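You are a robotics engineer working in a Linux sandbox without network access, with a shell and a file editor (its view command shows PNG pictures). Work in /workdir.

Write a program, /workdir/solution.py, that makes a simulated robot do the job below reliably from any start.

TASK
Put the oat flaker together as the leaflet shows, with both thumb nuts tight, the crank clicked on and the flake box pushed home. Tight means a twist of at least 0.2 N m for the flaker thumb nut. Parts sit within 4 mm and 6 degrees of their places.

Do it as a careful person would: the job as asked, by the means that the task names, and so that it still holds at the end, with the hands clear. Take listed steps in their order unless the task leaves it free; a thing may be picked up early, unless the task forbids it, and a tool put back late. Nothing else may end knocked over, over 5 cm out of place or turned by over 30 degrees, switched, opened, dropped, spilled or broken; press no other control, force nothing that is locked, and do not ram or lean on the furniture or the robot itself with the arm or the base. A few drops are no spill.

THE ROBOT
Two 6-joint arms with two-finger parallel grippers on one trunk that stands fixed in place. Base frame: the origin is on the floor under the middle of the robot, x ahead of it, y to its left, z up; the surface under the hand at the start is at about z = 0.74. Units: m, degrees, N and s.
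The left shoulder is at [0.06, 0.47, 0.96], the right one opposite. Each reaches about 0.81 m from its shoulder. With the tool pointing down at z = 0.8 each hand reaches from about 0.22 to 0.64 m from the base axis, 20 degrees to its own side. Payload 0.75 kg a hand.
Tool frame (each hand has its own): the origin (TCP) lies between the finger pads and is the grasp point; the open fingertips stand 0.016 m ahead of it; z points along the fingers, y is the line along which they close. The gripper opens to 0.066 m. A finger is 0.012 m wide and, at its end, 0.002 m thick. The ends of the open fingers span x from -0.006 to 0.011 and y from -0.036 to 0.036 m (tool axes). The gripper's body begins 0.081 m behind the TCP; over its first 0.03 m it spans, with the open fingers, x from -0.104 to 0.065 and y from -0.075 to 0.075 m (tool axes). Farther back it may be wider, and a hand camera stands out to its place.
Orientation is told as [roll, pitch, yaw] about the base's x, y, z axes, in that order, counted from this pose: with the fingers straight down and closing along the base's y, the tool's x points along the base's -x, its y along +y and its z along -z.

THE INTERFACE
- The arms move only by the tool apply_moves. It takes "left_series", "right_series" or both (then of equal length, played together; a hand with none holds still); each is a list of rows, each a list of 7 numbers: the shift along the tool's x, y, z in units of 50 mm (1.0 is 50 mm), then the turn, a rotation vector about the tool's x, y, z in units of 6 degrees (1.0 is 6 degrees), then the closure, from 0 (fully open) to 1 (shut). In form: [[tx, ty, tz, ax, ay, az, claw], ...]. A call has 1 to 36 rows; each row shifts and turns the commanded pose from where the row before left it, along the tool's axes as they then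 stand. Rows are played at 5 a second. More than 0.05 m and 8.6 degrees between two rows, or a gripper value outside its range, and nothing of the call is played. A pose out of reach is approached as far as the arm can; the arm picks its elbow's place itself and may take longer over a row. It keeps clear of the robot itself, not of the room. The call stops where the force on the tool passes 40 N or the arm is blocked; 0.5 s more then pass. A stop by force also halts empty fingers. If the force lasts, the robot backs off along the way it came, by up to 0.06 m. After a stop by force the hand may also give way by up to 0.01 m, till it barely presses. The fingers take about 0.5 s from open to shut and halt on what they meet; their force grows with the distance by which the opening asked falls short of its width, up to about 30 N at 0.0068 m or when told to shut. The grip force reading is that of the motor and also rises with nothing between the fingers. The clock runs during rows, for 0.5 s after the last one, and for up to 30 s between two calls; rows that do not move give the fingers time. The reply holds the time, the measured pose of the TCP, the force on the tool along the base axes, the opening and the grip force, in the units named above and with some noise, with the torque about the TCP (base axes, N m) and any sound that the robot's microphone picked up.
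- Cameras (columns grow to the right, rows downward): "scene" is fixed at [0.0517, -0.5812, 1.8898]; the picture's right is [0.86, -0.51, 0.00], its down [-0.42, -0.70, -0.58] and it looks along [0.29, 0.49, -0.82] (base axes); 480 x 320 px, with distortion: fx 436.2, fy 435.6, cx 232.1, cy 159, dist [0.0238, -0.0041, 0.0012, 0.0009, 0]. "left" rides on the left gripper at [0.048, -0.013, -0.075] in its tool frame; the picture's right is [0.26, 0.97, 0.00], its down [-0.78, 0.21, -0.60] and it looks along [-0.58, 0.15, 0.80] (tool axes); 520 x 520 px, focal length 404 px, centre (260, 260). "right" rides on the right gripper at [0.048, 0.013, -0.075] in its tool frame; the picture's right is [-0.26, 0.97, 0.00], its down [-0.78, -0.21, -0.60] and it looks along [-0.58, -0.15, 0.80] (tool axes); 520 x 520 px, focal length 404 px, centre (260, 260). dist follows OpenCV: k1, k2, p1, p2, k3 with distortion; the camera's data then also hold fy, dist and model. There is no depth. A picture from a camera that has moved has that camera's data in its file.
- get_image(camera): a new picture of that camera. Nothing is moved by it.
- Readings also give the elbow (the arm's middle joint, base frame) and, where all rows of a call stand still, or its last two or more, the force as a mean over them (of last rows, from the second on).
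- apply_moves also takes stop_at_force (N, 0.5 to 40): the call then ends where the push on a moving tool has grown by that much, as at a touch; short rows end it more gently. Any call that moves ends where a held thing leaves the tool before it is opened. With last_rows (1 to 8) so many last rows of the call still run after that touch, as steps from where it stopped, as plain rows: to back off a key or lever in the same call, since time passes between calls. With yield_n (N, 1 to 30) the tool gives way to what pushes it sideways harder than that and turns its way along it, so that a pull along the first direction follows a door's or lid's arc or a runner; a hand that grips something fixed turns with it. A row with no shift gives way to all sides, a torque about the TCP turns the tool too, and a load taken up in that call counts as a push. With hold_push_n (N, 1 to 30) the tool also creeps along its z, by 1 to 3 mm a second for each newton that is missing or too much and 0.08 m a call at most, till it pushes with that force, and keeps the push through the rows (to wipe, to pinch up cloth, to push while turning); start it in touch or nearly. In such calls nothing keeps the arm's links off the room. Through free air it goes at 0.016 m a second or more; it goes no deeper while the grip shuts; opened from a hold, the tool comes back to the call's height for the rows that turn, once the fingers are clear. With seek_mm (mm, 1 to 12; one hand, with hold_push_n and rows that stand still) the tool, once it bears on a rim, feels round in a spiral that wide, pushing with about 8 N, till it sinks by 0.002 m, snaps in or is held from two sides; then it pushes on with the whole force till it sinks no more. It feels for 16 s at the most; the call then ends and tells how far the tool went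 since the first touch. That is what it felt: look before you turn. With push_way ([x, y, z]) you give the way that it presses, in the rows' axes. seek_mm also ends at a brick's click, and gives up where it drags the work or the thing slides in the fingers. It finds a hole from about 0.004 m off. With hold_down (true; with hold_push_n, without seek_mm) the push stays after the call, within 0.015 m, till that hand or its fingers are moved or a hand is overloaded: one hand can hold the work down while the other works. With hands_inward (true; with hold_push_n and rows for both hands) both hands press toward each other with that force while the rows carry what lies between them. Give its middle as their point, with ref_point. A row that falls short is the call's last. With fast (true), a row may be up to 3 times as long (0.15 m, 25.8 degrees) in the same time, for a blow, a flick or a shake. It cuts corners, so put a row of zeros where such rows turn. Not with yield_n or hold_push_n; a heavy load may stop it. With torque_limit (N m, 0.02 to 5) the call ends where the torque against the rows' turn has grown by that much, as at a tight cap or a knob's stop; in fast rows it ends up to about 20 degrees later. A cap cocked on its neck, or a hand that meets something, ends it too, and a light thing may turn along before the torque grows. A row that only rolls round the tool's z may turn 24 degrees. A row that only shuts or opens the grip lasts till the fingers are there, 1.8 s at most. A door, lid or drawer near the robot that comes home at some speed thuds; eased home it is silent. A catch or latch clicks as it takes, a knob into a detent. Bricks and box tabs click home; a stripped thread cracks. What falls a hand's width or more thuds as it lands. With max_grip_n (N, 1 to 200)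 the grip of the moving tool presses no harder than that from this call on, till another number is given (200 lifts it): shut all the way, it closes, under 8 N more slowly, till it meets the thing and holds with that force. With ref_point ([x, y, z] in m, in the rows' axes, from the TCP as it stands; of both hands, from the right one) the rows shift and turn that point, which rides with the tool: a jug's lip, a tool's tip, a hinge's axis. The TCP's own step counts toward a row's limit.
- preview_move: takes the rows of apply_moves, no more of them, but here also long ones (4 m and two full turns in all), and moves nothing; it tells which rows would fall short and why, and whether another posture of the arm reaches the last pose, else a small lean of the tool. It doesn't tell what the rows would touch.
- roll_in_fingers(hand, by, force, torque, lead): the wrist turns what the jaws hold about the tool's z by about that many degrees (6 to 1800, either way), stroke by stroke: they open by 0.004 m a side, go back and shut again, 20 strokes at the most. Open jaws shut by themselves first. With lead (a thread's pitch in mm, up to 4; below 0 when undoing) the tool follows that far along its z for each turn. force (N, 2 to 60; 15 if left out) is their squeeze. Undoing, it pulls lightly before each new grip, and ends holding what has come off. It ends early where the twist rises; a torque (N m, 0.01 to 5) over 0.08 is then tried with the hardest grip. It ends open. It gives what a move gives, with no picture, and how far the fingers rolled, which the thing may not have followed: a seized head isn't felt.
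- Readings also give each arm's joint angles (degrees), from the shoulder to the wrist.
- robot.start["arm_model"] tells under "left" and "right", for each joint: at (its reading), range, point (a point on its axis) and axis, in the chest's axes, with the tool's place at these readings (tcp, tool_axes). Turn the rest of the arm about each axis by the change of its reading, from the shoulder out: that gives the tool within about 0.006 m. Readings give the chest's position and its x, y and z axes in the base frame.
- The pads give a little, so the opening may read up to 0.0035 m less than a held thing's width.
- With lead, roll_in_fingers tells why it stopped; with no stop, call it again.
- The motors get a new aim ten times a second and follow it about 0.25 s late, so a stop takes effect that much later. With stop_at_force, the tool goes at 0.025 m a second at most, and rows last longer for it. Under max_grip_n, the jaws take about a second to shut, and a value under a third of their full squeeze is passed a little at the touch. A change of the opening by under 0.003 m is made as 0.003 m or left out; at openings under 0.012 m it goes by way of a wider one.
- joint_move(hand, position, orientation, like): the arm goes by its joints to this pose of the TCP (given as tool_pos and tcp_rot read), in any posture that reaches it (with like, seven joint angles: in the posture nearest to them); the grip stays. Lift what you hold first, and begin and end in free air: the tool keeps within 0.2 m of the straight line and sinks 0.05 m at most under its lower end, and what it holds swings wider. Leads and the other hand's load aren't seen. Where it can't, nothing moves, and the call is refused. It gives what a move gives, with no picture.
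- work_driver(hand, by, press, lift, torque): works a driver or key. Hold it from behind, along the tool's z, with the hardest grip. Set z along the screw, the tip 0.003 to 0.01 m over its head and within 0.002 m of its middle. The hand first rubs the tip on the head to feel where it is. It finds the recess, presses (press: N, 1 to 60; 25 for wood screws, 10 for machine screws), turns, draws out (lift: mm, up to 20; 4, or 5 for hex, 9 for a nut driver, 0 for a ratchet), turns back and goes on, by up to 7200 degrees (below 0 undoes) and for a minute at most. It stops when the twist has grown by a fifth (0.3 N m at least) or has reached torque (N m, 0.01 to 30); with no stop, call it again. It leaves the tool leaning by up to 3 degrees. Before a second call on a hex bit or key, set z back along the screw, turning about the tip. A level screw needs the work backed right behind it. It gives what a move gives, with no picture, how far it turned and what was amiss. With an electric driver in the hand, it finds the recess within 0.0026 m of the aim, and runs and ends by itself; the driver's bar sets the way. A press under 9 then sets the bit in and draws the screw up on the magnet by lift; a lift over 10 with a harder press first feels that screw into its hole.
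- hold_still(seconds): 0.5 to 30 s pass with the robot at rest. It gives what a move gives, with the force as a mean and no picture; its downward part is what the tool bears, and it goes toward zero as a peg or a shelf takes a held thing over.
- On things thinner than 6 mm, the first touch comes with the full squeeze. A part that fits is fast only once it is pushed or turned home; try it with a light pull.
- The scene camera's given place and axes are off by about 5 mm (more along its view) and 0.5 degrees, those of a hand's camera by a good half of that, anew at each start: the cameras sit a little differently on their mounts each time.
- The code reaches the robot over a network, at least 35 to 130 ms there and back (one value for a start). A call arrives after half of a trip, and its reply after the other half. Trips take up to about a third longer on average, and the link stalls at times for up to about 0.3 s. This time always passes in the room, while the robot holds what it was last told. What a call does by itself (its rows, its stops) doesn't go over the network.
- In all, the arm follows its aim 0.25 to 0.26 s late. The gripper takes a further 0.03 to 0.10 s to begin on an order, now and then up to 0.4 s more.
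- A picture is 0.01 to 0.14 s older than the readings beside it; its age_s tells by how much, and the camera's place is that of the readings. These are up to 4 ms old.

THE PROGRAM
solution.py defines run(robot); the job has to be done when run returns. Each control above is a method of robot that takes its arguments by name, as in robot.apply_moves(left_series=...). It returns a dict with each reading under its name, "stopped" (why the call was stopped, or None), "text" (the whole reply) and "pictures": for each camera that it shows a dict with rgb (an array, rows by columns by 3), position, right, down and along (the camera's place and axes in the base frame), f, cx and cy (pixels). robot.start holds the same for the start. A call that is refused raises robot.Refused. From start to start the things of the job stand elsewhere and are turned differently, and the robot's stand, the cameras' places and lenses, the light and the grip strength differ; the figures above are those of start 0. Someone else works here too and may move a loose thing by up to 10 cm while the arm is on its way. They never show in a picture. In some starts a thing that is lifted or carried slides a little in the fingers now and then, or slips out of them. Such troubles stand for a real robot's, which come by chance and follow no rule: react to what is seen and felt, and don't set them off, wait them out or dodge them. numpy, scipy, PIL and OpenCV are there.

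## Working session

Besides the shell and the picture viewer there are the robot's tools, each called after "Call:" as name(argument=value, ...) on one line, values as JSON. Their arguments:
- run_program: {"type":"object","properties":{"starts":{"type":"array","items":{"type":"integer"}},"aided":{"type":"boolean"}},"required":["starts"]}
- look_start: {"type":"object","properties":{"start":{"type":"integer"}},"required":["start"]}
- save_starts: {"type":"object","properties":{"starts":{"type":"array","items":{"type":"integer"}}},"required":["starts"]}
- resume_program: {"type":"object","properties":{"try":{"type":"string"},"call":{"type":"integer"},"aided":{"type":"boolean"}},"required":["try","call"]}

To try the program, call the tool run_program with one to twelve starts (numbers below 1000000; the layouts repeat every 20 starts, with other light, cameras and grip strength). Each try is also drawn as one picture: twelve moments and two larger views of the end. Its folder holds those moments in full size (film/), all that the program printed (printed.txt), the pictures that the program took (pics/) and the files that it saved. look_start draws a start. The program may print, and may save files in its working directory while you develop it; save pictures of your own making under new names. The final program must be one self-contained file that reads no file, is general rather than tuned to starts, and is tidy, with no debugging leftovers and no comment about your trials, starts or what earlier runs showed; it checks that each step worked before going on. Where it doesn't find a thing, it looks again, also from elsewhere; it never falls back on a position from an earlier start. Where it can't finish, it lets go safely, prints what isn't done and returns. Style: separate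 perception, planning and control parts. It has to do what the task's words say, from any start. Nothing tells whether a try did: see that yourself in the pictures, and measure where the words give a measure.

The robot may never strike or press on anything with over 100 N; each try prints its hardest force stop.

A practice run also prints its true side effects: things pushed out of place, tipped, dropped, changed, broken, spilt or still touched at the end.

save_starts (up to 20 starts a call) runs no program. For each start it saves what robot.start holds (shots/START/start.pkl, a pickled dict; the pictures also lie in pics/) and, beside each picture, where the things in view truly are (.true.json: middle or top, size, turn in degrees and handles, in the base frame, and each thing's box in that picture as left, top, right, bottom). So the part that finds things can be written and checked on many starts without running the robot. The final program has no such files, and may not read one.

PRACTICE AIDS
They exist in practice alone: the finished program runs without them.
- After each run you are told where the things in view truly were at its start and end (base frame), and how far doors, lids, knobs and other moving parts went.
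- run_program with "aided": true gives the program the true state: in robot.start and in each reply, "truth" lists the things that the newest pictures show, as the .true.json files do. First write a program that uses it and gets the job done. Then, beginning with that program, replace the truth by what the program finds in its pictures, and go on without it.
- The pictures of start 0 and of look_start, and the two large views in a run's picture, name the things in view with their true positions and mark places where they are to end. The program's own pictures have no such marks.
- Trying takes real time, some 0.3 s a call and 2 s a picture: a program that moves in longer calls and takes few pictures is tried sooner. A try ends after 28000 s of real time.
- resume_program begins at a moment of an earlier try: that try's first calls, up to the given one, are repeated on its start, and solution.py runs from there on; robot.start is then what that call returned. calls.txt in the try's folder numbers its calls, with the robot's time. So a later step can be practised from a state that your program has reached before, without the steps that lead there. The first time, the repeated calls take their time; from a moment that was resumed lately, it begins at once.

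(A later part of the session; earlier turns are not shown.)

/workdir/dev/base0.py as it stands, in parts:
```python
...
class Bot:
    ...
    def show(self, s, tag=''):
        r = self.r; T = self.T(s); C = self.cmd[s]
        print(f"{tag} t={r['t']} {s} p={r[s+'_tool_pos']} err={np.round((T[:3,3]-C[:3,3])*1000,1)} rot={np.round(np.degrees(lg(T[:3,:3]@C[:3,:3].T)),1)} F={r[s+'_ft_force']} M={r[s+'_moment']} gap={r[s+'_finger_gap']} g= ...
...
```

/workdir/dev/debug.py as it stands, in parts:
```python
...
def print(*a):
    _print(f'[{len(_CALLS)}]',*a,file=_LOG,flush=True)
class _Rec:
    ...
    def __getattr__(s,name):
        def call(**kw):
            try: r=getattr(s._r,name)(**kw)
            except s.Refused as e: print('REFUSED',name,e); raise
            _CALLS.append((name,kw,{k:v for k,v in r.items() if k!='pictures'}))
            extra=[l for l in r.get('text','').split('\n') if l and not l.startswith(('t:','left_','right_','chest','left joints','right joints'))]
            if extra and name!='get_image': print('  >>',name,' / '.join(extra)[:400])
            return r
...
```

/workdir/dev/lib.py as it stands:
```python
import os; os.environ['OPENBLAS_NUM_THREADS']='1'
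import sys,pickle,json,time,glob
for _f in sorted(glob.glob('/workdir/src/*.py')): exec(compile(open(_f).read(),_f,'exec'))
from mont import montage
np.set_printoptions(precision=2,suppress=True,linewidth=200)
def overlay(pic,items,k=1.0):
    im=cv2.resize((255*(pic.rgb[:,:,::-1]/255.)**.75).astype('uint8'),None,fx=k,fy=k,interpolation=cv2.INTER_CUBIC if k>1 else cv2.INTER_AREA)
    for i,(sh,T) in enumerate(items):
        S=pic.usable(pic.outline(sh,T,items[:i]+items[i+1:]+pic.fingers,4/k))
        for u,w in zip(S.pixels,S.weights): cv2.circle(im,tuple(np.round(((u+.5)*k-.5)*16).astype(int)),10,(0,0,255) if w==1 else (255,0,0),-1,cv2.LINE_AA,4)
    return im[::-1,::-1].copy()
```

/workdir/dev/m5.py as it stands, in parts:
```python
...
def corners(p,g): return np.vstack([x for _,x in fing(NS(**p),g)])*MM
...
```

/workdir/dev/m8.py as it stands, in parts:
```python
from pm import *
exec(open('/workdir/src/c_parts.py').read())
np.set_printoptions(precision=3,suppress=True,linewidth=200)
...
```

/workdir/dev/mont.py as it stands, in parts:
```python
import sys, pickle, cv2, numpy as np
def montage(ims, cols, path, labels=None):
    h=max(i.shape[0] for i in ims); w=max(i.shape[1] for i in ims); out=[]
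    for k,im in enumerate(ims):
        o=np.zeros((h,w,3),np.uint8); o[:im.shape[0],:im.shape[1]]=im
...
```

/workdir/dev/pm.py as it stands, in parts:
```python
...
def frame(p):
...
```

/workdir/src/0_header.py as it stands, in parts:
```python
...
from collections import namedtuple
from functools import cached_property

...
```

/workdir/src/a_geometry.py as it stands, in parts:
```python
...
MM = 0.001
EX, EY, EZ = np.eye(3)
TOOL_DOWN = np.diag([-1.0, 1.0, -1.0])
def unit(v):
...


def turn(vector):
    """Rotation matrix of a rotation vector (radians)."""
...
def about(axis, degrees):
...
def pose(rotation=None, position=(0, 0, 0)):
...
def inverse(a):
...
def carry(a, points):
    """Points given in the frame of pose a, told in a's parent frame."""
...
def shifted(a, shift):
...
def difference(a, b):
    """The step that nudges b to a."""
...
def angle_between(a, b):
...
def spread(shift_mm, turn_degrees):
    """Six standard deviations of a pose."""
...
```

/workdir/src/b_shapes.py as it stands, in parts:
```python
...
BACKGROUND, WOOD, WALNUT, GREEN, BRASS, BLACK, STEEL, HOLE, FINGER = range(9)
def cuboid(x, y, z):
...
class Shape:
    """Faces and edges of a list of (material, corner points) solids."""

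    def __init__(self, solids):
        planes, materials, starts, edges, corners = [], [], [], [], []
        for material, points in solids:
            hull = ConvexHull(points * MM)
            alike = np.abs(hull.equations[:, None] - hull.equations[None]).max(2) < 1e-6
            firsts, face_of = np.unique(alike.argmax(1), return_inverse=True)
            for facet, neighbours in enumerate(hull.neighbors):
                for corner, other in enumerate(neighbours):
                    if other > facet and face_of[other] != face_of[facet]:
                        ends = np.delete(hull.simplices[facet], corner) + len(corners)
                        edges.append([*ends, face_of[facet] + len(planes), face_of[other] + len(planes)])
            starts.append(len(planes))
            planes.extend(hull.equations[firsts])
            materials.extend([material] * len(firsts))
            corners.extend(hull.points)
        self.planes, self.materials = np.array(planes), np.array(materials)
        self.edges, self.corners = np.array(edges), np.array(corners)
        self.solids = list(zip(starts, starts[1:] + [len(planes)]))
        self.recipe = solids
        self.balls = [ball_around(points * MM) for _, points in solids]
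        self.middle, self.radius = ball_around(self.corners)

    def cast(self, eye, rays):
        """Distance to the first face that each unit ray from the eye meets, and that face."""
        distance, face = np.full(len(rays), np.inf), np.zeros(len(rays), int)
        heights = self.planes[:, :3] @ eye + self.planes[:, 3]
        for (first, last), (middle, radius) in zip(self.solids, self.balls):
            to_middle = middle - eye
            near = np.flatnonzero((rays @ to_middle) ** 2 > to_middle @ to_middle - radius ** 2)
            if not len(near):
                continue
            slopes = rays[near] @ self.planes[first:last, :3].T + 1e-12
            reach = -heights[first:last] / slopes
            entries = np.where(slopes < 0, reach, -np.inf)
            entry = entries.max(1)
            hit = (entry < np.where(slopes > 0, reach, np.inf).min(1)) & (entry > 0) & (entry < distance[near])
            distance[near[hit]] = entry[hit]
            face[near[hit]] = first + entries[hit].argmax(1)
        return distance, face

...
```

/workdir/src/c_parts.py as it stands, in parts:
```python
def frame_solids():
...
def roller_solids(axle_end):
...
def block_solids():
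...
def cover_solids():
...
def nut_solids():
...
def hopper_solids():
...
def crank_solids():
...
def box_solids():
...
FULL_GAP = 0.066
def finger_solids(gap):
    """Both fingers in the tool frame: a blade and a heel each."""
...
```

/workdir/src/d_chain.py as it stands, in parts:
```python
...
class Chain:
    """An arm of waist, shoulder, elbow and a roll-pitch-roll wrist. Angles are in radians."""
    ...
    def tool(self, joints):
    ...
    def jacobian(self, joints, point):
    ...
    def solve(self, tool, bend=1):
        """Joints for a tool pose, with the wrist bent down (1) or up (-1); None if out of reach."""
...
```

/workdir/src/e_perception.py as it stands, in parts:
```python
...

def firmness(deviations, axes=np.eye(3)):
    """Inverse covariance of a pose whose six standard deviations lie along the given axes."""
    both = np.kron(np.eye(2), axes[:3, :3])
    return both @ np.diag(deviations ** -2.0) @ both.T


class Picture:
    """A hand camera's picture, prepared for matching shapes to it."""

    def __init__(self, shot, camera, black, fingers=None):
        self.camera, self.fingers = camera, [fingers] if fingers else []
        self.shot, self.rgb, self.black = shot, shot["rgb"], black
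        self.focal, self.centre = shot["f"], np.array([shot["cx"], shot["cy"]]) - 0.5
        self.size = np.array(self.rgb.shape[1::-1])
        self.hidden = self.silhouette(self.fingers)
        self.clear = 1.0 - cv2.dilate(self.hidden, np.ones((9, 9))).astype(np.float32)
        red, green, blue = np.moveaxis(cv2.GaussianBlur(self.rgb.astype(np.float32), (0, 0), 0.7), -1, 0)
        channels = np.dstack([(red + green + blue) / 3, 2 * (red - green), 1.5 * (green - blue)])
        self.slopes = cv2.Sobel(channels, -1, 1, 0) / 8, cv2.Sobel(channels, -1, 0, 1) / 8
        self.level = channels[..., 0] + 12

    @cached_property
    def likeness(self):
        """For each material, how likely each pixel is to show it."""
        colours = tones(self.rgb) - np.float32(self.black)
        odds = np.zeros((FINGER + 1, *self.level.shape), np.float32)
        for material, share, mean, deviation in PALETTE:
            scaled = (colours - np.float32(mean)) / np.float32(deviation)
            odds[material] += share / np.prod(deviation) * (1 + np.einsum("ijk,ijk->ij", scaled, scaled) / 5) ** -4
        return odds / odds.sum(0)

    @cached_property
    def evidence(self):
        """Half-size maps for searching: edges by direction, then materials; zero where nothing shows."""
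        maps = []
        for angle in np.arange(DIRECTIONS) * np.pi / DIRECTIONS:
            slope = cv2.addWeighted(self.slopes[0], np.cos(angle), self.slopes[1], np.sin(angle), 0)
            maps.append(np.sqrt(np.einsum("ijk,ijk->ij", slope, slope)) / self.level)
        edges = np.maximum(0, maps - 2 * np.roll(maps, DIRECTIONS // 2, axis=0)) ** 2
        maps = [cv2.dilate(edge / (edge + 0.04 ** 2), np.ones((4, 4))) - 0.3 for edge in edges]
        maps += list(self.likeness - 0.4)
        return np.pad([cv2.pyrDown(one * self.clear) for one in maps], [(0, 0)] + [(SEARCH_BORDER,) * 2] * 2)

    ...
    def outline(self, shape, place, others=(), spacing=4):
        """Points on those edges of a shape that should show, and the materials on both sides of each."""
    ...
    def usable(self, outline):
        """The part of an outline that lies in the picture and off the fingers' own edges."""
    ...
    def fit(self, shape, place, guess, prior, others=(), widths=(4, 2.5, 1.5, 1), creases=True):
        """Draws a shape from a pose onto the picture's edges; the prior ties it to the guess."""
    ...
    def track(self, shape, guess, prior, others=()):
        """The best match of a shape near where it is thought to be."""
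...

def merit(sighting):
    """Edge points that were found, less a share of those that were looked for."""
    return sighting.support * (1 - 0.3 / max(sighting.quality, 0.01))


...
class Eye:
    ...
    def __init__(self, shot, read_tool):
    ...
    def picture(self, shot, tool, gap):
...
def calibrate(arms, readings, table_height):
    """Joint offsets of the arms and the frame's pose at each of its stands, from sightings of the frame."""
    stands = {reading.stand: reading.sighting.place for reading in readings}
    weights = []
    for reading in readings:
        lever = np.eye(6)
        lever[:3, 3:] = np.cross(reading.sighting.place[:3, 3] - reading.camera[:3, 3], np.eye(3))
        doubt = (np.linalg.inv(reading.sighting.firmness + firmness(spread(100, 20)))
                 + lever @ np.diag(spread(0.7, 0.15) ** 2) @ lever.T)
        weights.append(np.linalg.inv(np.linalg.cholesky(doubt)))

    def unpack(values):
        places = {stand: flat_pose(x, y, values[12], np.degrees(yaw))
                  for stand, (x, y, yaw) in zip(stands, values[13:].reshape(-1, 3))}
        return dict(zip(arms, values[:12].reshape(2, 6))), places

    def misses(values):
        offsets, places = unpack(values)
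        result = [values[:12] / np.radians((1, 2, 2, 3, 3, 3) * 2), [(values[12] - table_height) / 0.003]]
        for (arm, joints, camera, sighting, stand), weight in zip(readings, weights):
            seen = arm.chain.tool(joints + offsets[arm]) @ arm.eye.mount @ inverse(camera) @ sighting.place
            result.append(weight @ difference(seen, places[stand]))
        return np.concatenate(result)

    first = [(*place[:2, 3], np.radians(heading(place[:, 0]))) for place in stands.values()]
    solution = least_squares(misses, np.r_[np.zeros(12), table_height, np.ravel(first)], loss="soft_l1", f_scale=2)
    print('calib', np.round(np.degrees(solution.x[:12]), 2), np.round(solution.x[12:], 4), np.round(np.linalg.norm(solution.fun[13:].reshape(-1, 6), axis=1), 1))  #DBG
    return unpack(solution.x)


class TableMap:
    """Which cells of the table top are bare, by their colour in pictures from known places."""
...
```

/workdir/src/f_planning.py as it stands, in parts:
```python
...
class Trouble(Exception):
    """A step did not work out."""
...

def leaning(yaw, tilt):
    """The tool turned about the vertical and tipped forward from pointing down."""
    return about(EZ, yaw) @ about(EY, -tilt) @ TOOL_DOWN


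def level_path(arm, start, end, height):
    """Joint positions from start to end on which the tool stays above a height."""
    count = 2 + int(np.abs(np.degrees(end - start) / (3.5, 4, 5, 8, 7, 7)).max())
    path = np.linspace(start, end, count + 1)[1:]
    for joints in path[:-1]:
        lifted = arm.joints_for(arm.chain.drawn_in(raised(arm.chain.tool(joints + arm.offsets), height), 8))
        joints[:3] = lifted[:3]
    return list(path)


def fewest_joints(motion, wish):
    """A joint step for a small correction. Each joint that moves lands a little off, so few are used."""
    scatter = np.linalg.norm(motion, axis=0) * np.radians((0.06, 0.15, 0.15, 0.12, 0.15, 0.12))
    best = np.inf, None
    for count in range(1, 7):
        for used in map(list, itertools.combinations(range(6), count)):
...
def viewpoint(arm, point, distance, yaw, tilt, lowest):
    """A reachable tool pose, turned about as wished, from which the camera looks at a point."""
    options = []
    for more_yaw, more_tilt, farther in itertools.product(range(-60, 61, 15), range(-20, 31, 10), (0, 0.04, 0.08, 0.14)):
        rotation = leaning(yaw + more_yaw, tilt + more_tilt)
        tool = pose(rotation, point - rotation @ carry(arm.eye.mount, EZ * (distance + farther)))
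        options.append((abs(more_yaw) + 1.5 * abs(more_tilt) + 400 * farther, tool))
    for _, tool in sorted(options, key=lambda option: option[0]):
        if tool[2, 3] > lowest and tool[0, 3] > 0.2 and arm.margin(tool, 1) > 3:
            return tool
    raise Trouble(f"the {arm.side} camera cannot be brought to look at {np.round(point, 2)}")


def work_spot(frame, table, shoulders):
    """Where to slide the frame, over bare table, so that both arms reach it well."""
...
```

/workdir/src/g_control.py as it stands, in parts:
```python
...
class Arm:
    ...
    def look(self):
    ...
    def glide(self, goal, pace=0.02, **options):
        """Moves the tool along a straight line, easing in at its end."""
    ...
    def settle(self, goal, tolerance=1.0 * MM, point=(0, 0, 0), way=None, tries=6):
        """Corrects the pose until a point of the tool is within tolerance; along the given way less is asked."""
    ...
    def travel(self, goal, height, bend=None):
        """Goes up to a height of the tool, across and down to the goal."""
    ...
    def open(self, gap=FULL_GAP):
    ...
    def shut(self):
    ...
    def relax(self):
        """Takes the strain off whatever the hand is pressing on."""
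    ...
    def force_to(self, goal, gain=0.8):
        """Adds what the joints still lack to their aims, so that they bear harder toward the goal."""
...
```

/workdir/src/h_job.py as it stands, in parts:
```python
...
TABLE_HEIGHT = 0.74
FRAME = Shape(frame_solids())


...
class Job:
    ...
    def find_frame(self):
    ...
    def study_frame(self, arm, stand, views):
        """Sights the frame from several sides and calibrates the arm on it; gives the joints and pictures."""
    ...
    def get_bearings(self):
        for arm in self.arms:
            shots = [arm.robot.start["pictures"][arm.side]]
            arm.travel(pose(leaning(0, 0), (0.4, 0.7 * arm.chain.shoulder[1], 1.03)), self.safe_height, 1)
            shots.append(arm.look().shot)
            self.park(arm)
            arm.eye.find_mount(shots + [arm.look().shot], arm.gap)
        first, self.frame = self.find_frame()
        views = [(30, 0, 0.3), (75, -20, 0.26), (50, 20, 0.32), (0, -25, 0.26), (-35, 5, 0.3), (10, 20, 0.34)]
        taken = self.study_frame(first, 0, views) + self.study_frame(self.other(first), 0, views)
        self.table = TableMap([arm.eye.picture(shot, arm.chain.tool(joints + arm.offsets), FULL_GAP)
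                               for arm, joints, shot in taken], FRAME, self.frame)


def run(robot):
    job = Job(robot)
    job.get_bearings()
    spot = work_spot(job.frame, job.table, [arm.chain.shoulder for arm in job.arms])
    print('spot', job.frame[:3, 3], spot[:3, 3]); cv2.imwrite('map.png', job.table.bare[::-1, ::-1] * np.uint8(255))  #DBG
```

```bash
cd /workdir
python - <<'E'
p='/workdir/src/b_shapes.py'; s=open(p).read()
s=s.replace('''    def __init__(self, solids):
''','''    def __init__(self, solids, name=""):
''').replace("self.recipe = solids","self.recipe, self.name = solids, name")
s=s.replace('''    def cast(self''','''    @cached_property
    def skin(self):
        """Points some millimetres apart along all edges."""
        points = np.vstack([np.linspace(a, b, 2 + int(np.linalg.norm(a - b) / 0.006))
                            for a, b in self.corners[self.edges[:, :2]]])
        return points[np.unique(np.round(points / 0.003), axis=0, return_index=True)[1]]

    def distance(self, points):
        """How far the nearest of the points stays outside, at the least."""
        points = points[np.linalg.norm(points - self.middle, axis=1) < self.radius + 0.03]
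        heights = self.planes[:, :3] @ points.T + self.planes[:, 3:]
        return min(heights[first:last].max(0).min(initial=0.03) for first, last in self.solids)

    def cast(self''')
s=s.rstrip('\n')+'''


def joined(bodies, name=""):
    """One shape made of several (shape, pose) bodies."""
    return Shape([(material, carry(place, points * MM) / MM)
                  for shape, place in bodies for material, points in shape.recipe], name)


def clearance(shape, place, bodies):
    """The least distance from a shape to other (shape, pose) bodies, up to 3 cm."""
    least = 0.03
    for other, where in bodies:
        between = inverse(where) @ place
        if np.linalg.norm(carry(between, shape.middle) - other.middle) < shape.radius + other.radius + least:
            least = min(least, other.distance(carry(between, shape.skin)),
                        shape.distance(carry(inverse(between), other.skin)))
    return least
'''
open(p,'w').write(s)

p='/workdir/src/a_geometry.py'; s=open(p).read()
s=s.rstrip('\n')+'''


def leaning(yaw, tilt):
    """The tool's axes when tipped forward from pointing down and then turned about the vertical."""
    return about(EZ, yaw) @ about(EY, -tilt) @ TOOL_DOWN


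def lever(arm):
    """Maps a small step of a body at one point to its step at a point that lies this far off."""
    result = np.eye(6)
    result[:3, 3:] = np.cross(arm, np.eye(3))
    return result


def firmness(deviations, axes=np.eye(3), pivot=(0, 0, 0)):
    """Inverse covariance of a pose, from six standard deviations along given axes at a point off its origin."""
    scaled = np.kron(np.eye(2), axes[:3, :3].T) @ lever(pivot) / deviations[:, None]
    return scaled.T @ scaled
'''
open(p,'w').write(s)

p='/workdir/src/e_perception.py'; s=open(p).read()
a=s.index('def firmness('); b=s.index('class Picture'); s=s[:a]+s[b:]
s=s.replace('''        lever = np.eye(6)
        lever[:3, 3:] = np.cross(reading.sighting.place[:3, 3] - reading.camera[:3, 3], np.eye(3))
        doubt = (np.linalg.inv(reading.sighting.firmness + firmness(spread(100, 20)))
                 + lever @ np.diag(spread(0.7, 0.15) ** 2) @ lever.T)
''','''        steadiness = firmness(spread(0.7, 0.15), pivot=reading.camera[:3, 3] - reading.sighting.place[:3, 3])
        doubt = np.linalg.inv(reading.sighting.firmness + firmness(spread(100, 20))) + np.linalg.inv(steadiness)
''')
s=s.replace('''

def merit(''','''
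    def showing(self, shape, place, others=()):
        """How many edge points of a shape this picture should show."""
        return self.usable(self.outline(shape, place, [*others, *self.fingers])).weights.sum()

    def convinces(self, kind, sighting, prior, others=()):
        """Whether a match is good, shows most of the part and beats the parts that look like it."""
        if sighting.quality < 0.45 or sighting.support < 0.35 * self.outline(kind.shape, sighting.place).weights.sum():
            return False
        rivals = [self.fit(shape, sighting.place @ flip, sighting.place @ flip, prior, others, (1.5, 1))
                  for shape, flip in kind.rivals]
        return all(merit(sighting) > merit(rival) + 1.5 for rival in rivals)


def merit(''')
open(p,'w').write(s)

p='/workdir/src/c_parts.py'; s=open(p).read()
s=s.rstrip('\n')+'''


def hand_solids(gap):
    """The fingers with their rail, the housing and the camera."""
    return finger_solids(gap) + [(FINGER, cuboid((-31, 31), (-75, 75), (-81, -200))),
                                 (FINGER, cuboid((-104, 0), (-35, 35), (-81, -160))),
                                 (FINGER, cuboid((30, 65), (-35, 35), (-68, -115)))]


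# ======================================================================================
# The parts: how each can be held and where the leaflet puts it
# ======================================================================================

Grip = namedtuple("Grip", "tool width cost")
Kind = namedtuple("Kind", "shape side twins grips rivals", defaults=[()])
Step = namedtuple("Step", "kind seat way entry clear")


def grips(point, depth, width, yaws, tilts, spins=(0,), best_tilt=0):
    """Tool poses in a part's frame that pinch a point of it (mm), so far ahead of the TCP."""
    found = []
    for yaw, tilt, spin in itertools.product(yaws, tilts, spins):
        rotation = about(EY, spin) @ leaning(yaw, tilt)
        found.append(Grip(pose(rotation, (point - rotation @ (2.7, 0, depth)) * MM), width * MM, abs(tilt - best_tilt)))
    return found


def turns(axis, step):
    return [pose(about(axis, angle)) for angle in range(0, 360, step)]


SAME, REVERSED = turns(EZ, 180)
TILTS = range(-45, 46, 5)
ROLLER_GRIPS = grips((0, 0, 0), 8, 30, (90, -90), range(-10, 11, 5), range(-30, 31, 5))
FRAME = Shape(frame_solids(), "frame")
SHORT_SHAPE, LONG_SHAPE = Shape(roller_solids(46), "short roller"), Shape(roller_solids(76), "long roller")

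SHORT_ROLLER = Kind(SHORT_SHAPE, "right", [a @ b for a in turns(EY, 5) for b in (SAME, REVERSED)], ROLLER_GRIPS,
                    [(LONG_SHAPE, SAME), (LONG_SHAPE, REVERSED)])
LONG_ROLLER = Kind(LONG_SHAPE, "right", turns(EY, 5), ROLLER_GRIPS, [(SHORT_SHAPE, SAME), (LONG_SHAPE, REVERSED)])
BLOCK = Kind(Shape(block_solids(), "bearing block"), "left", (SAME, REVERSED),
             grips((0, 0, 22.5), 7, 25.2, (0, 180), TILTS))
COVER = Kind(Shape(cover_solids(), "cover"), "left", (SAME, REVERSED),
             grips((0, 0, 17), 10, 46.4, (0, 180), TILTS) + grips((0, 0, 17), 10, 40.4, (90, -90), TILTS))
NUT = Kind(Shape(nut_solids(), "thumb nut"), "right", turns(EZ, 15),
           grips((0, 0, 20.5), 8, 26, range(0, 360, 15), range(0, 31, 5)))
HOPPER = Kind(Shape(hopper_solids(), "hopper"), "left", (SAME, REVERSED), grips((0, 0, 65), 7, 58, (0, 180), TILTS))
CRANK = Kind(Shape(crank_solids(), "crank"), "right", turns(EY, 10),
             grips((-55, -42, 0), 10, 21.2, (90,), range(20, 51, 5), best_tilt=35))
BOX = Kind(Shape(box_solids(), "flake box"), "left", (SAME,),
           grips((-36, 0, 33), 2, 53.4, (0,), range(25, 61, 5), best_tilt=40))


def seat(x, y, z):
    return pose(None, np.array([x, y, z]) * MM)


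# Seat in the frame, way in, and the distances from the seat at which a part enters its fit and is clear of all.
LEAFLET = [
    Step(SHORT_ROLLER, seat(15.6, 0, 90), -EZ, 12.5 * MM, 45 * MM),
    Step(LONG_ROLLER, seat(-15.6, 0, 90), -EZ, 12.5 * MM, 45 * MM),
    Step(BLOCK, seat(0, -37, 94.6), -EZ, 25 * MM, 38 * MM),
    Step(BLOCK, seat(0, 37, 94.6), -EZ, 25 * MM, 38 * MM),
    Step(COVER, seat(0, 0, 123.2), -EZ, 31.5 * MM, 45 * MM),
    Step(NUT, seat(-39, 37, 131.1), -EZ, 23.5 * MM, 38 * MM),
    Step(NUT, seat(39, -37, 131.1), -EZ, 23.5 * MM, 38 * MM),
    Step(HOPPER, seat(0, 0, 131.1), -EZ, 14 * MM, 35 * MM),
    Step(CRANK, seat(-15.6, -54, 90), EY, 22 * MM, 40 * MM),
    Step(BOX, seat(-4.4, 0, 12), EX, 95 * MM, 125 * MM),
]
'''
open(p,'w').write(s)

p='/workdir/src/f_planning.py'; s=open(p).read()
a=s.index('def leaning('); b=s.index('def level_path'); s=s[:a]+s[b:]
s=s.replace("(0, 0.04, 0.08, 0.14)","(0, 0.04, 0.1, 0.2)")
s=s.rstrip('\n')+'''


Plan = namedtuple("Plan", "grip twin bend")
BACK_OFF = 0.045


def opening(grip, room=22 * MM):
    return min(FULL_GAP, grip.width + room)


def withdrawn(tool, distance=BACK_OFF):
    return shifted(tool, -distance * tool[:3, 2])


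def strain(arm, tools, bend):
    """A cost that grows as any of the tool poses nears the arm's limits."""
    margin = min(arm.margin(tool, bend) for tool in tools)
    return max(0.0, 10 - margin) ** 2 / 2 if margin > -2 else np.inf


def crowding(room):
    """A cost that grows as the hand comes close to other things."""
    return 3 * max(0.0, 5 - room / MM) ** 2


def plan_transfer(arm, kind, place, around, target, approach, flaker, floor):
    """The grip that suits both picking a part up among other things and bringing it to its target."""
    options = []
    for grip, bend in itertools.product(kind.grips, (1, -1)):
        pick = place @ grip.tool
        cost = grip.cost + 0.3 * angle_between(pick[:3, 2], -EZ) + strain(arm, (pick, withdrawn(pick)), bend)
        for twin in kind.twins if cost < np.inf else ():
            put = target @ twin @ grip.tool
            if put[2, 2] < -0.45:
                more = 0.3 * angle_between(put[:3, 2], -EZ) + strain(arm, (put, shifted(put, -approach)), bend)
                options.append((cost + more + 10 * (bend < 0) + 8 * put[0, 0], Plan(grip, twin, bend), pick, put))
    best = np.inf, None
    for cost, plan, pick, put in sorted(options, key=lambda option: option[0])[:150]:
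        if cost >= best[0]:
            break
        wide, narrow = hand(opening(plan.grip)), hand(opening(plan.grip, 8 * MM))
        cost += crowding(clearance(wide, pick, around)) + crowding(clearance(narrow, put, [flaker]))
        cost += crowding(carry(pick, wide.corners)[:, 2].min() - floor + 2 * MM)
        best = min(best, (cost, plan), key=lambda entry: entry[0])
    if best[1] is None:
        raise Trouble(f"no way to hold the {kind.shape.name} was found")
    _p = best[1]; _a, _b = place @ _p.grip.tool, target @ _p.twin @ _p.grip.tool; print(f'plan {kind.shape.name} cost {best[0]:.0f} bend {_p.bend} pick z', _a[:3, 2], 'x', _a[:3, 0], f'm{arm.margin(_a, _p.bend):.0f} put z', _b[:3, 2], 'x', _b[:3, 0], f'm{arm.margin(_b, _p.bend):.0f} room {1000 * clearance(hand(opening(_p.grip, 8 * MM)), _b, [flaker]):.1f}')  #DBG
    return best[1]


def plan_pull(arm, frame, spot):
    """A grip on the front edge of the cheek that leads on the way to the spot."""
    side = 1 if carry(inverse(frame), spot[:3, 3])[1] + 0.02 * arm.chain.shoulder[1] > 0 else -1
    options = []
    for grip, bend in itertools.product(grips((-34, 37 * side, 42), 0, 18.1, (0,), range(45, 66, 5), best_tilt=55), (1, -1)):
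        tools = withdrawn(frame @ grip.tool, 0.06), frame @ grip.tool, spot @ grip.tool
        room = clearance(hand(opening(grip)), grip.tool, [(FRAME, SAME)])
        options.append((grip.cost + strain(arm, tools, bend) + crowding(room) + 10 * (bend < 0), Plan(grip, SAME, bend)))
    cost, plan = min(options, key=lambda option: option[0])
    if cost == np.inf:
        raise Trouble("the frame is out of reach")
    return plan
'''
s=s.replace('''def opening(''','''@cache
def hand(gap):
    return Shape(hand_solids(gap))


def opening(''')
open(p,'w').write(s)
p='/workdir/src/0_header.py'; s=open(p).read(); s=s.replace('import cached_property','import cache, cached_property'); open(p,'w').write(s)

p='/workdir/src/h_job.py'; s=open(p).read()
s=s.replace("FRAME = Shape(frame_solids())\n","""FRAME_VIEWS = [(30, 0, 0.3), (75, -20, 0.26), (50, 20, 0.32), (0, -25, 0.26), (-35, 5, 0.3), (10, 20, 0.34)]
""")
a=s.index("        first, self.frame = self.find_frame()")
s=s[:a]+'''        first, self.frame = self.find_frame()
        taken = self.study_frame(first, 0, FRAME_VIEWS)
        self.table = TableMap([arm.eye.picture(shot, arm.chain.tool(joints + arm.offsets), FULL_GAP)
                               for arm, joints, shot in taken], FRAME, self.frame)
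        cv2.imwrite('map.png', self.table.bare[::-1, ::-1] * np.uint8(255))  #DBG
        self.pull_frame(first, work_spot(self.frame, self.table, [arm.chain.shoulder for arm in self.arms]))
        self.study_frame(first, 1, FRAME_VIEWS[1:4])
        self.study_frame(self.other(first), 1, FRAME_VIEWS)

    def pull_frame(self, arm, spot):
        grip, _, bend = plan_pull(arm, self.frame, spot)
        print('pull', self.frame[:3, 3] * 1000, spot[:3, 3] * 1000, grip.tool[:3, 3] * 1000, grip.tool[:3, 2], bend)  #DBG
        arm.travel(withdrawn(self.frame @ grip.tool, 0.06), self.safe_height, bend)
        self.frame = arm.look().track(FRAME, self.frame, firmness(spread(3, 0.7))).place
        arm.open(opening(grip))
        arm.glide(self.frame @ grip.tool, 0.012)
        arm.settle(self.frame @ grip.tool, 2 * MM, tries=2)
        arm.shut()
        start, shift = arm.tool, spot[:3, 3] - self.frame[:3, 3]
        way, length = unit(shift), np.linalg.norm(shift)
        for _ in range(60):
            gone = (arm.tool[:3, 3] - start[:3, 3]) @ way
            print('  ', f'{gone * 1000:.0f}', difference(arm.tool, shifted(start, way * gone)) / spread(1, 1), arm.force, arm.gap)  #DBG
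            if gone > length - 3 * MM:
                break
            arm.force_to(shifted(start, way * min(length, gone + 0.015)))
        arm.relax()
        arm.open(opening(grip))
        self.frame = shifted(self.frame, (arm.tool[:3, 3] - start[:3, 3]) * (1, 1, 0))
        arm.glide(withdrawn(arm.tool, 0.06))
        arm.open()
        self.frame = arm.look().track(FRAME, self.frame, firmness(spread((8, 8, 2), (0.7, 0.7, 8)))).place


def run(robot):
    job = Job(robot)
    job.get_bearings()
'''
open(p,'w').write(s)
p='/workdir/src/e_perception.py'; s=open(p).read()
s=s.replace("    print('calib',","    if len(readings) in (6, 15): print('calib',").replace("np.round(solution.x[12:], 4)","np.round(solution.x[12:] * 1000)")
open(p,'w').write(s)
E
python build.py
```

```text
(no output)
```

Call:
run_program(starts=[15,9,17], aided=true)

```text
start 15: the program ran to its end; ended at 118 s after 84 calls; force stops 0; side effects: none; picture: runs/012_start15/film.png
truly, at the start (base frame, m): short-axle roller middle [0.551, -0.14, 0.759], turned -147.0 degrees; long-axle roller middle [0.484, -0.144, 0.759], turned 147.0 degrees; bearing block middle [0.339, 0.341, 0.758], turned -90.0 degrees; bearing block middle [0.338, 0.406, 0.758], turned -90.0 degrees; flaker cover middle [0.433, 0.363, 0.755], turned -90.0 degrees; hopper middle [0.538, 0.352, 0.78], turned 0.0 degrees; flake box middle [0.446, 0.461, 0.77], turned -90.0 degrees; flaker thumb nut middle [0.373, -0.2, 0.757], turned -100.0 degrees; flaker thumb nut middle [0.319, -0.191, 0.757], turned -100.0 degrees; crank middle [0.378, -0.127, 0.755], turned 170.0 degrees; oat flaker frame middle [0.475, 0.13, 0.817], turned -90.0 degrees; flaker parts tray middle [0.438, 0.401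, 0.745], turned -90.0 degrees; flaker fittings tray middle [0.437, -0.151, 0.745], turned -100.0 degrees; flaker leaflet middle [0.731, 0.148, 0.873], turned -86.0 degrees
truly, at the end (base frame, m): short-axle roller middle [0.551, -0.14, 0.759], turned -147.0 degrees; long-axle roller middle [0.484, -0.144, 0.759], turned 147.0 degrees; bearing block middle [0.339, 0.341, 0.758], turned -90.0 degrees; bearing block middle [0.338, 0.406, 0.758], turned -90.0 degrees; flaker cover middle [0.433, 0.363, 0.755], turned -90.0 degrees; hopper middle [0.538, 0.352, 0.78], turned 0.0 degrees; flake box middle [0.446, 0.461, 0.77], turned -90.0 degrees; flaker thumb nut middle [0.373, -0.2, 0.757], turned -100.0 degrees; flaker thumb nut middle [0.319, -0.191, 0.757], turned -100.0 degrees; crank middle [0.378, -0.127, 0.755], turned 170.0 degrees; oat flaker frame middle [0.387, 0.061, 0.817], turned -91.0 degrees; flaker parts tray middle [0.438, 0.401, 0.745], turned -90.0 degrees; flaker fittings tray middle [0.437, -0.151, 0.745], turned -100.0 degrees
truly, parts that move: brown gift box lid flap turns from 90 (shut) to 0 (open) degrees: 0 at the start, 0 to 0 on the way, 0 at the end; brown gift box lid turns from 90 (shut) to 0 (open) degrees: 0 at the start, 0 to 0 on the way, 0 at the end; brown gift box right lid wing turns from 90 (shut) to 0 (open) degrees: 0 at the start, 0 to 0 on the way, 0 at the end; brown gift box left lid wing turns from 90 (shut) to 0 (open) degrees: 0 at the start, 0 to 0 on the way, 0 at the end; brown gift box back wall turns from 90 (shut) to 0 (open) degrees: -0 at the start, -0 to -0 on the way, -0 at the end
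real 103s cpu 10s pics 22

start 9: the program ran to its end; ended at 96 s after 72 calls; force stops 0; side effects: none; picture: runs/012_start9/film.png
truly, at the start (base frame, m): short-axle roller middle [0.641, -0.31, 0.759], turned -154.0 degrees; long-axle roller middle [0.574, -0.307, 0.759], turned 141.0 degrees; bearing block middle [0.425, 0.156, 0.758], turned -90.0 degrees; bearing block middle [0.425, 0.221, 0.758], turned -90.0 degrees; flaker cover middle [0.52, 0.178, 0.755], turned -90.0 degrees; hopper middle [0.625, 0.165, 0.78], turned 0.0 degrees; flake box middle [0.533, 0.276, 0.77], turned -90.0 degrees; flaker thumb nut middle [0.457, -0.351, 0.757], turned -106.0 degrees; flaker thumb nut middle [0.404, -0.336, 0.757], turned -106.0 degrees; crank middle [0.47, -0.279, 0.755], turned 164.0 degrees; oat flaker frame middle [0.575, -0.02, 0.817], turned -90.0 degrees; flaker fittings tray middle [0.527, -0.309, 0.745], turned -106.0 degrees; flaker parts tray middle [0.525, 0.216, 0.745], turned -90.0 degrees
truly, at the end (base frame, m): short-axle roller middle [0.641, -0.31, 0.759], turned -154.0 degrees; long-axle roller middle [0.574, -0.307, 0.759], turned 141.0 degrees; bearing block middle [0.425, 0.156, 0.758], turned -90.0 degrees; bearing block middle [0.425, 0.221, 0.758], turned -90.0 degrees; flaker cover middle [0.52, 0.178, 0.755], turned -90.0 degrees; hopper middle [0.625, 0.165, 0.78], turned 0.0 degrees; flake box middle [0.533, 0.276, 0.77], turned -90.0 degrees; flaker thumb nut middle [0.457, -0.351, 0.757], turned -106.0 degrees; flaker thumb nut middle [0.404, -0.336, 0.757], turned -106.0 degrees; crank middle [0.47, -0.279, 0.755], turned 164.0 degrees; oat flaker frame middle [0.447, -0.01, 0.817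], turned -82.0 degrees; flaker parts tray middle [0.525, 0.216, 0.745], turned -90.0 degrees; flaker fittings tray middle [0.527, -0.309, 0.745], turned -106.0 degrees
truly, parts that move: brown gift box lid flap turns from 90 (shut) to 0 (open) degrees: 0 at the start, 0 to 0 on the way, 0 at the end; brown gift box lid turns from 90 (shut) to 0 (open) degrees: 0 at the start, 0 to 0 on the way, 0 at the end; brown gift box left lid wing turns from 90 (shut) to 0 (open) degrees: 0 at the start, 0 to 0 on the way, 0 at the end
real 83s cpu 10s pics 22

start 17: the program ran to its end; ended at 134 s after 119 calls; force stops 0; side effects: none; picture: runs/012_start17/film.png
truly, at the start (base frame, m): short-axle roller middle [0.633, -0.237, 0.759], turned -141.0 degrees; long-axle roller middle [0.567, -0.248, 0.759], turned 154.0 degrees; bearing block middle [0.455, 0.394, 0.758], turned -100.0 degrees; bearing block middle [0.466, 0.458, 0.758], turned -100.0 degrees; flaker cover middle [0.552, 0.399, 0.755], turned -100.0 degrees; hopper middle [0.653, 0.369, 0.78], turned -10.0 degrees; flake box middle [0.582, 0.493, 0.77], turned -100.0 degrees; flaker thumb nut middle [0.463, -0.318, 0.757], turned -93.0 degrees; flaker thumb nut middle [0.408, -0.314, 0.757], turned -93.0 degrees; crank middle [0.46, -0.244, 0.755], turned 177.0 degrees; oat flaker frame middle [0.575, 0.08, 0.817], turned -90.0 degrees; flaker fittings tray middle [0.522, -0.261, 0.745], turned -93.0 degrees; flaker parts tray middle [0.564, 0.436, 0.745], turned -100.0 degrees
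truly, at the end (base frame, m): short-axle roller middle [0.633, -0.237, 0.759], turned -141.0 degrees; long-axle roller middle [0.567, -0.248, 0.759], turned 154.0 degrees; bearing block middle [0.455, 0.394, 0.758], turned -100.0 degrees; bearing block middle [0.466, 0.458, 0.758], turned -100.0 degrees; flaker cover middle [0.552, 0.399, 0.755], turned -100.0 degrees; hopper middle [0.653, 0.369, 0.78], turned -10.0 degrees; flake box middle [0.582, 0.493, 0.77], turned -100.0 degrees; flaker thumb nut middle [0.463, -0.318, 0.757], turned -93.0 degrees; flaker thumb nut middle [0.408, -0.314, 0.757], turned -93.0 degrees; crank middle [0.46, -0.244, 0.755], turned 177.0 degrees; oat flaker frame middle [0.511, 0.023, 0.817], turned -89.0 degrees; flaker fittings tray middle [0.522, -0.261, 0.745], turned -93.0 degrees; flaker parts tray middle [0.564, 0.436, 0.745], turned -100.0 degrees
truly, parts that move: brown gift box lid flap turns from 90 (shut) to 0 (open) degrees: 0 at the start, 0 to 0 on the way, 0 at the end; brown gift box lid turns from 90 (shut) to 0 (open) degrees: 0 at the start, 0 to 0 on the way, 0 at the end; brown gift box left lid wing turns from 90 (shut) to 0 (open) degrees: 0 at the start, 0 to 0 on the way, 0 at the end; brown gift box left back ear turns from 90 (shut) to 0 (open) degrees: 0 at the start, 0 to 0 on the way, 0 at the end
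real 141s cpu 11s pics 22
```

```bash
cd /workdir && for s in 15 9 17; do sed -n '/pull/,$p' runs/012_start$s/trace.txt | awk '/pic|calib|pull|>>|Err|line/ || NR%3==0' | head -14| cut -c1-200; done
```

```text
[24] pull [465.05 127.53 740.58] [370.02  61.   740.58] [-32.45 -37.    44.21] [ 0.82  0.   -0.57] 1
[27]   pic11 track frame q0.46 s266 at [463.7 127.6 741.4] -0.0 [-1.4  0.   0.8 -0.1  0.2 -0. ]
[30]    0 [0. 0. 0. 0. 0. 0.] [-5.3  4.2  5. ] 0.0179
[33]    3 [-0.59  0.82  0.32  0.42 -0.45  1.09] [11.4  0.7 -0.9] 0.0179
[36]    10 [-1.7   2.38  0.18  0.35 -0.03  1.52] [13.2  8.2  5.2] 0.0182
[37]   >> apply_moves stops so far: 1 / stopped in row 1 (left hand): the arm was blocked; the commanded pose is now the measured one
[38]   >> apply_moves stops so far: 1
[39]   >> apply_moves stops so far: 1
[39]    10 [-1.99  2.79  0.38  0.66 -0.09  1.62] [1.8 8.4 0.9] 0.0179
[40]   >> apply_moves stops so far: 1
[41]   >> apply_moves stops so far: 1
[42]   >> apply_moves stops so far: 1
[42]    12 [-1.01  1.42  0.11  0.12 -0.26  1.59] [ 4.4 13.6  5.6] 0.0179
[43]   >> apply_moves stops so far: 1
[25] pull [577.19 -13.4  739.12] [429.75  -0.5  739.12] [-32.45  37.    44.21] [ 0.82  0.   -0.57] 1
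[28]   pic11 track frame q0.62 s334 at [576.7  -9.2 739. ] 0.6 [-0.5  4.2 -0.1  0.2  0.   0.1]
[32]    0 [0. 0. 0. 0. 0. 0.] [-4.   3.2  2.8] 0.0178
[35]    17 [ 0.4   6.72 -0.34  0.15 -0.3   0.67] [ 13.4 -10.7  -0.8] 0.0178
[38]    35 [ 0.58  9.81 -0.64 -0.01 -0.11  1.36] [15.6 -5.4  0.4] 0.0178
[41]    57 [ 0.49  8.35 -1.51 -0.16  0.1   1.25] [13.8  0.8  0. ] 0.0181
[44]    94 [ 0.05  0.92 -3.24 -0.48  0.28  0.13] [14.5  1.3 -2.5] 0.0189
[47]    148 [-0.4  -6.7  -3.01  0.52  0.65 -1.72] [12.6 -2.9 -7.3] 0.0206
[52]   pic12 track frame q0.33 s172 at [433.7  -2.7 738.9] 8.7 [ 5.5  5.1 -0.1  0.2 -0.3  8.1]
[55]   pic13 track frame q0.63 s443 at [449.6  -4.5 738.1] 8.3 [15.9 -1.8 -0.8 -0.3 -0.1 -0.4]
[57]   pic14 track frame q0.63 s389 at [449.   -3.7 738.4] 8.2 [ 0.4  0.9 -0.9  0.3 -0.2  0. ]
[59]   pic15 track frame q0.61 s435 at [448.1  -5.6 739.4] 8.4 [-0.7 -1.2  0.  -0.1 -0.2  0.2]
[62]   pic16 track frame q0.66 s492 at [432.4   4.2 739.1] 9.1 [-16.    9.1   0.2   2.9   2.7   0.7]
[64]   pic17 track frame q0.66 s478 at [442.9 -10.7 737.7] 7.8 [-0.4 -0.9 -0.5  0.   0.   0.1]
[24] pull [598.36  81.88 739.49] [506.43   4.74 739.49] [-32.45 -37.    44.21] [ 0.82  0.   -0.57] 1
[27]   pic11 track frame q0.51 s317 at [598.5  84.1 741.2] 0.6 [ 0.1  2.2  1.8 -0.  -0.1  0.4]
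[31]    0 [0. 0. 0. 0. 0. 0.] [-5.1  4.1  2.3] 0.0178
[34]    -1 [-0.9   1.04  0.14  0.39 -0.09  0.88] [ 7.2  1.2 -0.3] 0.0178
[37]    1 [-2.16  2.5   0.13  0.35 -0.31  1.41] [11.6  7.1  1.9] 0.0178
[39]   >> apply_moves stops so far: 1 / stopped in row 1 (left hand): the arm was blocked; the commanded pose is now the measured one
[39]    6 [-0.37  0.43  0.02  0.17 -0.18  1.06] [ 4.8 -8.   0.3] 0.0178
[40]   >> apply_moves stops so far: 1
[41]   >> apply_moves stops so far: 1
[42]   >> apply_moves stops so far: 1
[42]    6 [-1.53  1.78  0.02  0.42  0.11  1.07] [10.1 -1.3 -1.9] 0.0178
[43]   >> apply_moves stops so far: 1
[44]   >> apply_moves stops so far: 1
[45]   >> apply_moves stops so far: 1
```

```bash
cd /workdir && cat >> dev/lib.py <<'E'
def load(run):
    L=pickle.load(open(glob.glob(f'/workdir/runs/{run}/log.pkl')[0],'rb'))
    for p in L['pics']: p['shot']['rgb']=cv2.imdecode(p['shot']['rgb'],1)
    return L
def read_tool(r,s): return pose(Rotation.from_euler("xyz", r[s+"_tcp_rot"], degrees=True).as_matrix() @ TOOL_DOWN,r[s+'_tool_pos'])
def picture(p): return Picture(p['shot'],p['tool']@p['mount'],p['black'],(Shape(finger_solids(p['gap'])),p['tool']))
def commanded(L,s):
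    C=None
    for i,(n,kw,r) in enumerate(L['calls']):
        if n=='joint_move' and kw['hand']==s: C=pose(Rotation.from_euler("xyz",kw['orientation'],degrees=True).as_matrix()@TOOL_DOWN,kw['position'])
        elif n=='apply_moves' and s+'_series' in kw and C is not None:
            for row in kw[s+'_series']: C=C@pose(turn(np.radians(row[3:6])*6),np.array(row[:3])*.05)
        else: continue
        yield i+1,C,r
        if r['stopped']: C=read_tool(r,s)
E
sed -i "s/'left joints','right joints'/'left joints','right joints','stops so far'/" dev/debug.py
cat > dev/ov.py <<'E'
import sys,cv2,glob
from mont import montage
run=glob.glob('/workdir/runs/'+sys.argv[1])[0]; idx=sys.argv[2:]
k=520 if len(idx)<=6 else 390
montage([cv2.resize(cv2.imread(f'{run}/ov/{i}.jpg'),(k,k),interpolation=cv2.INTER_AREA) for i in idx],min(len(idx),3 if k==520 else 4),'/workdir/tmp/a.jpg',idx)
E
cd dev; python - <<'E'
from lib import *
A=[];B=[]
for run,s in (('012_start15','left'),('012_start17','left'),('012_start9','right')):
    L=load(run); c=Chain(L['start']['arm_model'][s],L['start']['chest position']); A=[];B=[]
    for i,C,r in commanded(L,s):
        T=read_tool(r,s); q=c.solve(T); qa=c.solve(C)
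        if q is None or qa is None: continue
        tau=c.jacobian(q,T[:3,3]).T@np.r_[r[s+'_ft_force'],r[s+'_moment']]
        if not r['stopped']: A.append(q-qa);B.append(tau)
        if run=='012_start15' and 33<i<50: print(i,difference(C,T)/spread(1,1),round(np.linalg.norm(difference(C,T)[:3])*1000),np.degrees(qa-q),tau,bool(r['stopped']))
    A=np.array(A);B=np.array(B); print([np.polyfit(A[:,j],B[:,j],1).round(2) for j in range(6)])
montage([cv2.resize(cv2.imread(f'/workdir/runs/012_start{s}/map.png'),None,fx=1.4,fy=1.4) for s in (15,9,17)],3,'/workdir/tmp/a.jpg')
E
grep calib ../runs/012*/trace.txt
```

```text
34 [-33.35 -31.22   6.06  -2.22   0.46  -3.41] 46 [-4.72 -0.8  -0.24 -1.13 -0.31 -1.06] [ 5.32 -1.72 -1.93  1.07  1.27  0.3 ] False
35 [-43.24 -38.16   5.61  -2.43   0.86  -4.56] 58 [-5.94 -0.9  -0.16 -1.46 -0.61 -1.04] [ 6.5  -1.51 -2.5   1.38  1.38  0.3 ] False
36 [-47.78 -42.8    5.49  -2.7    0.86  -5.77] 64 [-6.46 -0.88 -0.12 -0.69 -1.14 -1.43] [ 7.8  -2.33 -0.82  0.84  2.74  0.31] False
37 [-57.13 -51.55   5.5   -2.89   0.85  -6.9 ] 77 [-7.81 -0.64 -0.63 -0.92 -1.03 -1.37] [-0.08  0.56  0.66 -0.11 -0.03  0.08] True
38 [-8.24 -9.13 -0.25 -0.4  -0.05 -1.28] 12 [-1.24  0.13 -0.16  0.29 -0.16 -0.47] [ 2.39  1.16  1.51 -0.12  0.52  0.07] False
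39 [-16.77 -17.9   -0.65  -0.95   0.09  -2.58] 25 [-2.41  0.17 -0.23  0.53 -0.57 -1.  ] [ 3.43  0.74  2.15 -0.52  1.13  0.09] False
40 [-25.76 -26.43  -1.12  -1.46   0.22  -3.87] 37 [-3.62  0.22 -0.27  0.79 -0.91 -1.56] [ 4.45  0.75  2.85 -0.69  1.84  0.13] False
41 [-35.07 -34.52  -1.37  -1.97   0.46  -5.16] 49 [-4.8   0.18 -0.25  0.94 -1.33 -2.02] [ 5.94 -0.02  3.33 -0.66  2.67  0.22] False
42 [-44.11 -40.79  -1.45  -1.94   0.71  -6.43] 60 [-5.9   0.08 -0.18  0.8  -1.56 -1.8 ] [ 6.61 -0.79  2.39 -0.4   3.14  0.27] False
43 [-53.48 -46.91  -1.76  -1.89   0.94  -7.64] 71 [-7.05  0.03 -0.15  0.59 -1.73 -1.58] [ 7.53 -0.46  2.59 -0.33  3.27  0.28] False
44 [-56.   -45.49  -1.63  -1.8    1.09  -7.28] 72 [-7.26 -0.   -0.21 -0.08 -1.42 -1.33] [ 8.14 -0.21  1.4  -0.2   3.26  0.2 ] False
45 [-57.53 -46.09  -0.89  -1.93   1.01  -6.79] 74 [-7.55  0.2  -0.82 -0.86 -0.89 -1.05] [-0.74 -0.04  1.07 -0.5   0.3  -0.04] True
46 [-9.22 -7.08  0.29 -0.41 -0.09 -0.2 ] 12 [-1.42  0.17 -0.39 -0.74  0.67 -0.38] [ 2.08  2.01  0.88  0.15 -0.17  0.19] False
47 [-19.14 -13.7    0.39  -1.23  -0.08  -1.43] 24 [-2.64 -0.1   0.23  0.07  0.26 -1.85] [3.4  1.7  0.97 0.04 0.38 0.25] False
48 [-28.98 -20.24   0.76  -1.63   0.44  -2.15] 35 [-3.86 -0.29  0.16 -0.81  0.11 -1.7 ] [3.47 1.13 0.11 0.34 0.29 0.28] False
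49 [-39.21 -26.49   0.97  -2.08   0.97  -2.92] 47 [-5.09 -0.51  0.21 -1.54 -0.1  -1.75] [ 4.98  0.9  -0.32  0.77  0.63  0.35] False
[array([63.17, -0.06]), array([-27.98,   0.54]), array([104.7 ,  -0.24]), array([31.81, -0.09]), array([98.79,  0.48]), array([9.62, 0.03])]
[array([69.3 , -0.24]), array([-9.15, -0.07]), array([100.84,  -1.62]), array([42.76,  0.28]), array([124.7 ,   0.41]), array([7.97, 0.03])]
[array([13.75,  0.03]), array([-26.07,   0.74]), array([76.55, -1.32]), array([10.59,  0.01]), array([-122.64,   -0.93]), array([ 0.71, -0.  ])]
../runs/012_start15/trace.txt:[24] calib [ 0.01  0.41 -0.35 -0.75  3.26  2.38  0.   -0.   -0.    0.    0.    0.  ] [741. 465. 128.   0.] [0.8 1.  1.7 0.7 1.3 1.3]
../runs/012_start15/trace.txt:[84] calib [ 1.06  0.28 -0.36 -0.73  3.4   2.53  0.68  0.09 -0.41  0.61 -0.24 -3.19] [742. 471. 135.  16. 383.  65.   5.] [0.8 0.7 1.7 1.  1.4 1.4 0.3 0.9 1.2 1.7 2.1 1.2 1.4 2.3 1.2]
../runs/012_start17/trace.txt:[24] calib [ 0.02  0.69 -0.86  0.92 -5.35  2.2   0.   -0.    0.    0.   -0.   -0.  ] [739. 598.  82.   4.] [1.1 1.  1.7 0.3 2.  0.8]
../runs/012_start17/trace.txt:[119] calib [-1.86  0.58 -0.82  0.89 -5.26  2.36 -2.89 -0.54  0.71  3.16  1.7   3.97] [740. 585.  64. -31. 518.   9. -19.] [1.1 1.  1.7 0.3 2.2 0.9 0.5 1.8 2.2 0.9 1.  0.8 1.1 1.7 0.8]
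../runs/012_start9/trace.txt:[25] calib [ 0.01  0.32 -0.23  2.41  1.78  3.34  0.    0.    0.    0.   -0.   -0.  ] [739. 577. -13.   8.] [1.1 1.8 1.4 0.8 1.9 0.9]
../runs/012_start9/trace.txt:[72] calib [-0.73  0.9  -0.88  2.36  1.88  3.12  1.34  0.81  0.1  -3.7   0.43  2.62] [737. 572. -21.  -1. 443. -12. 137.] [0.8 1.5 1.9 1.5 2.3 1.1 2.3 2.2 1.2 0.4 0.7 1.9 1.2 1.9 1.5]
```

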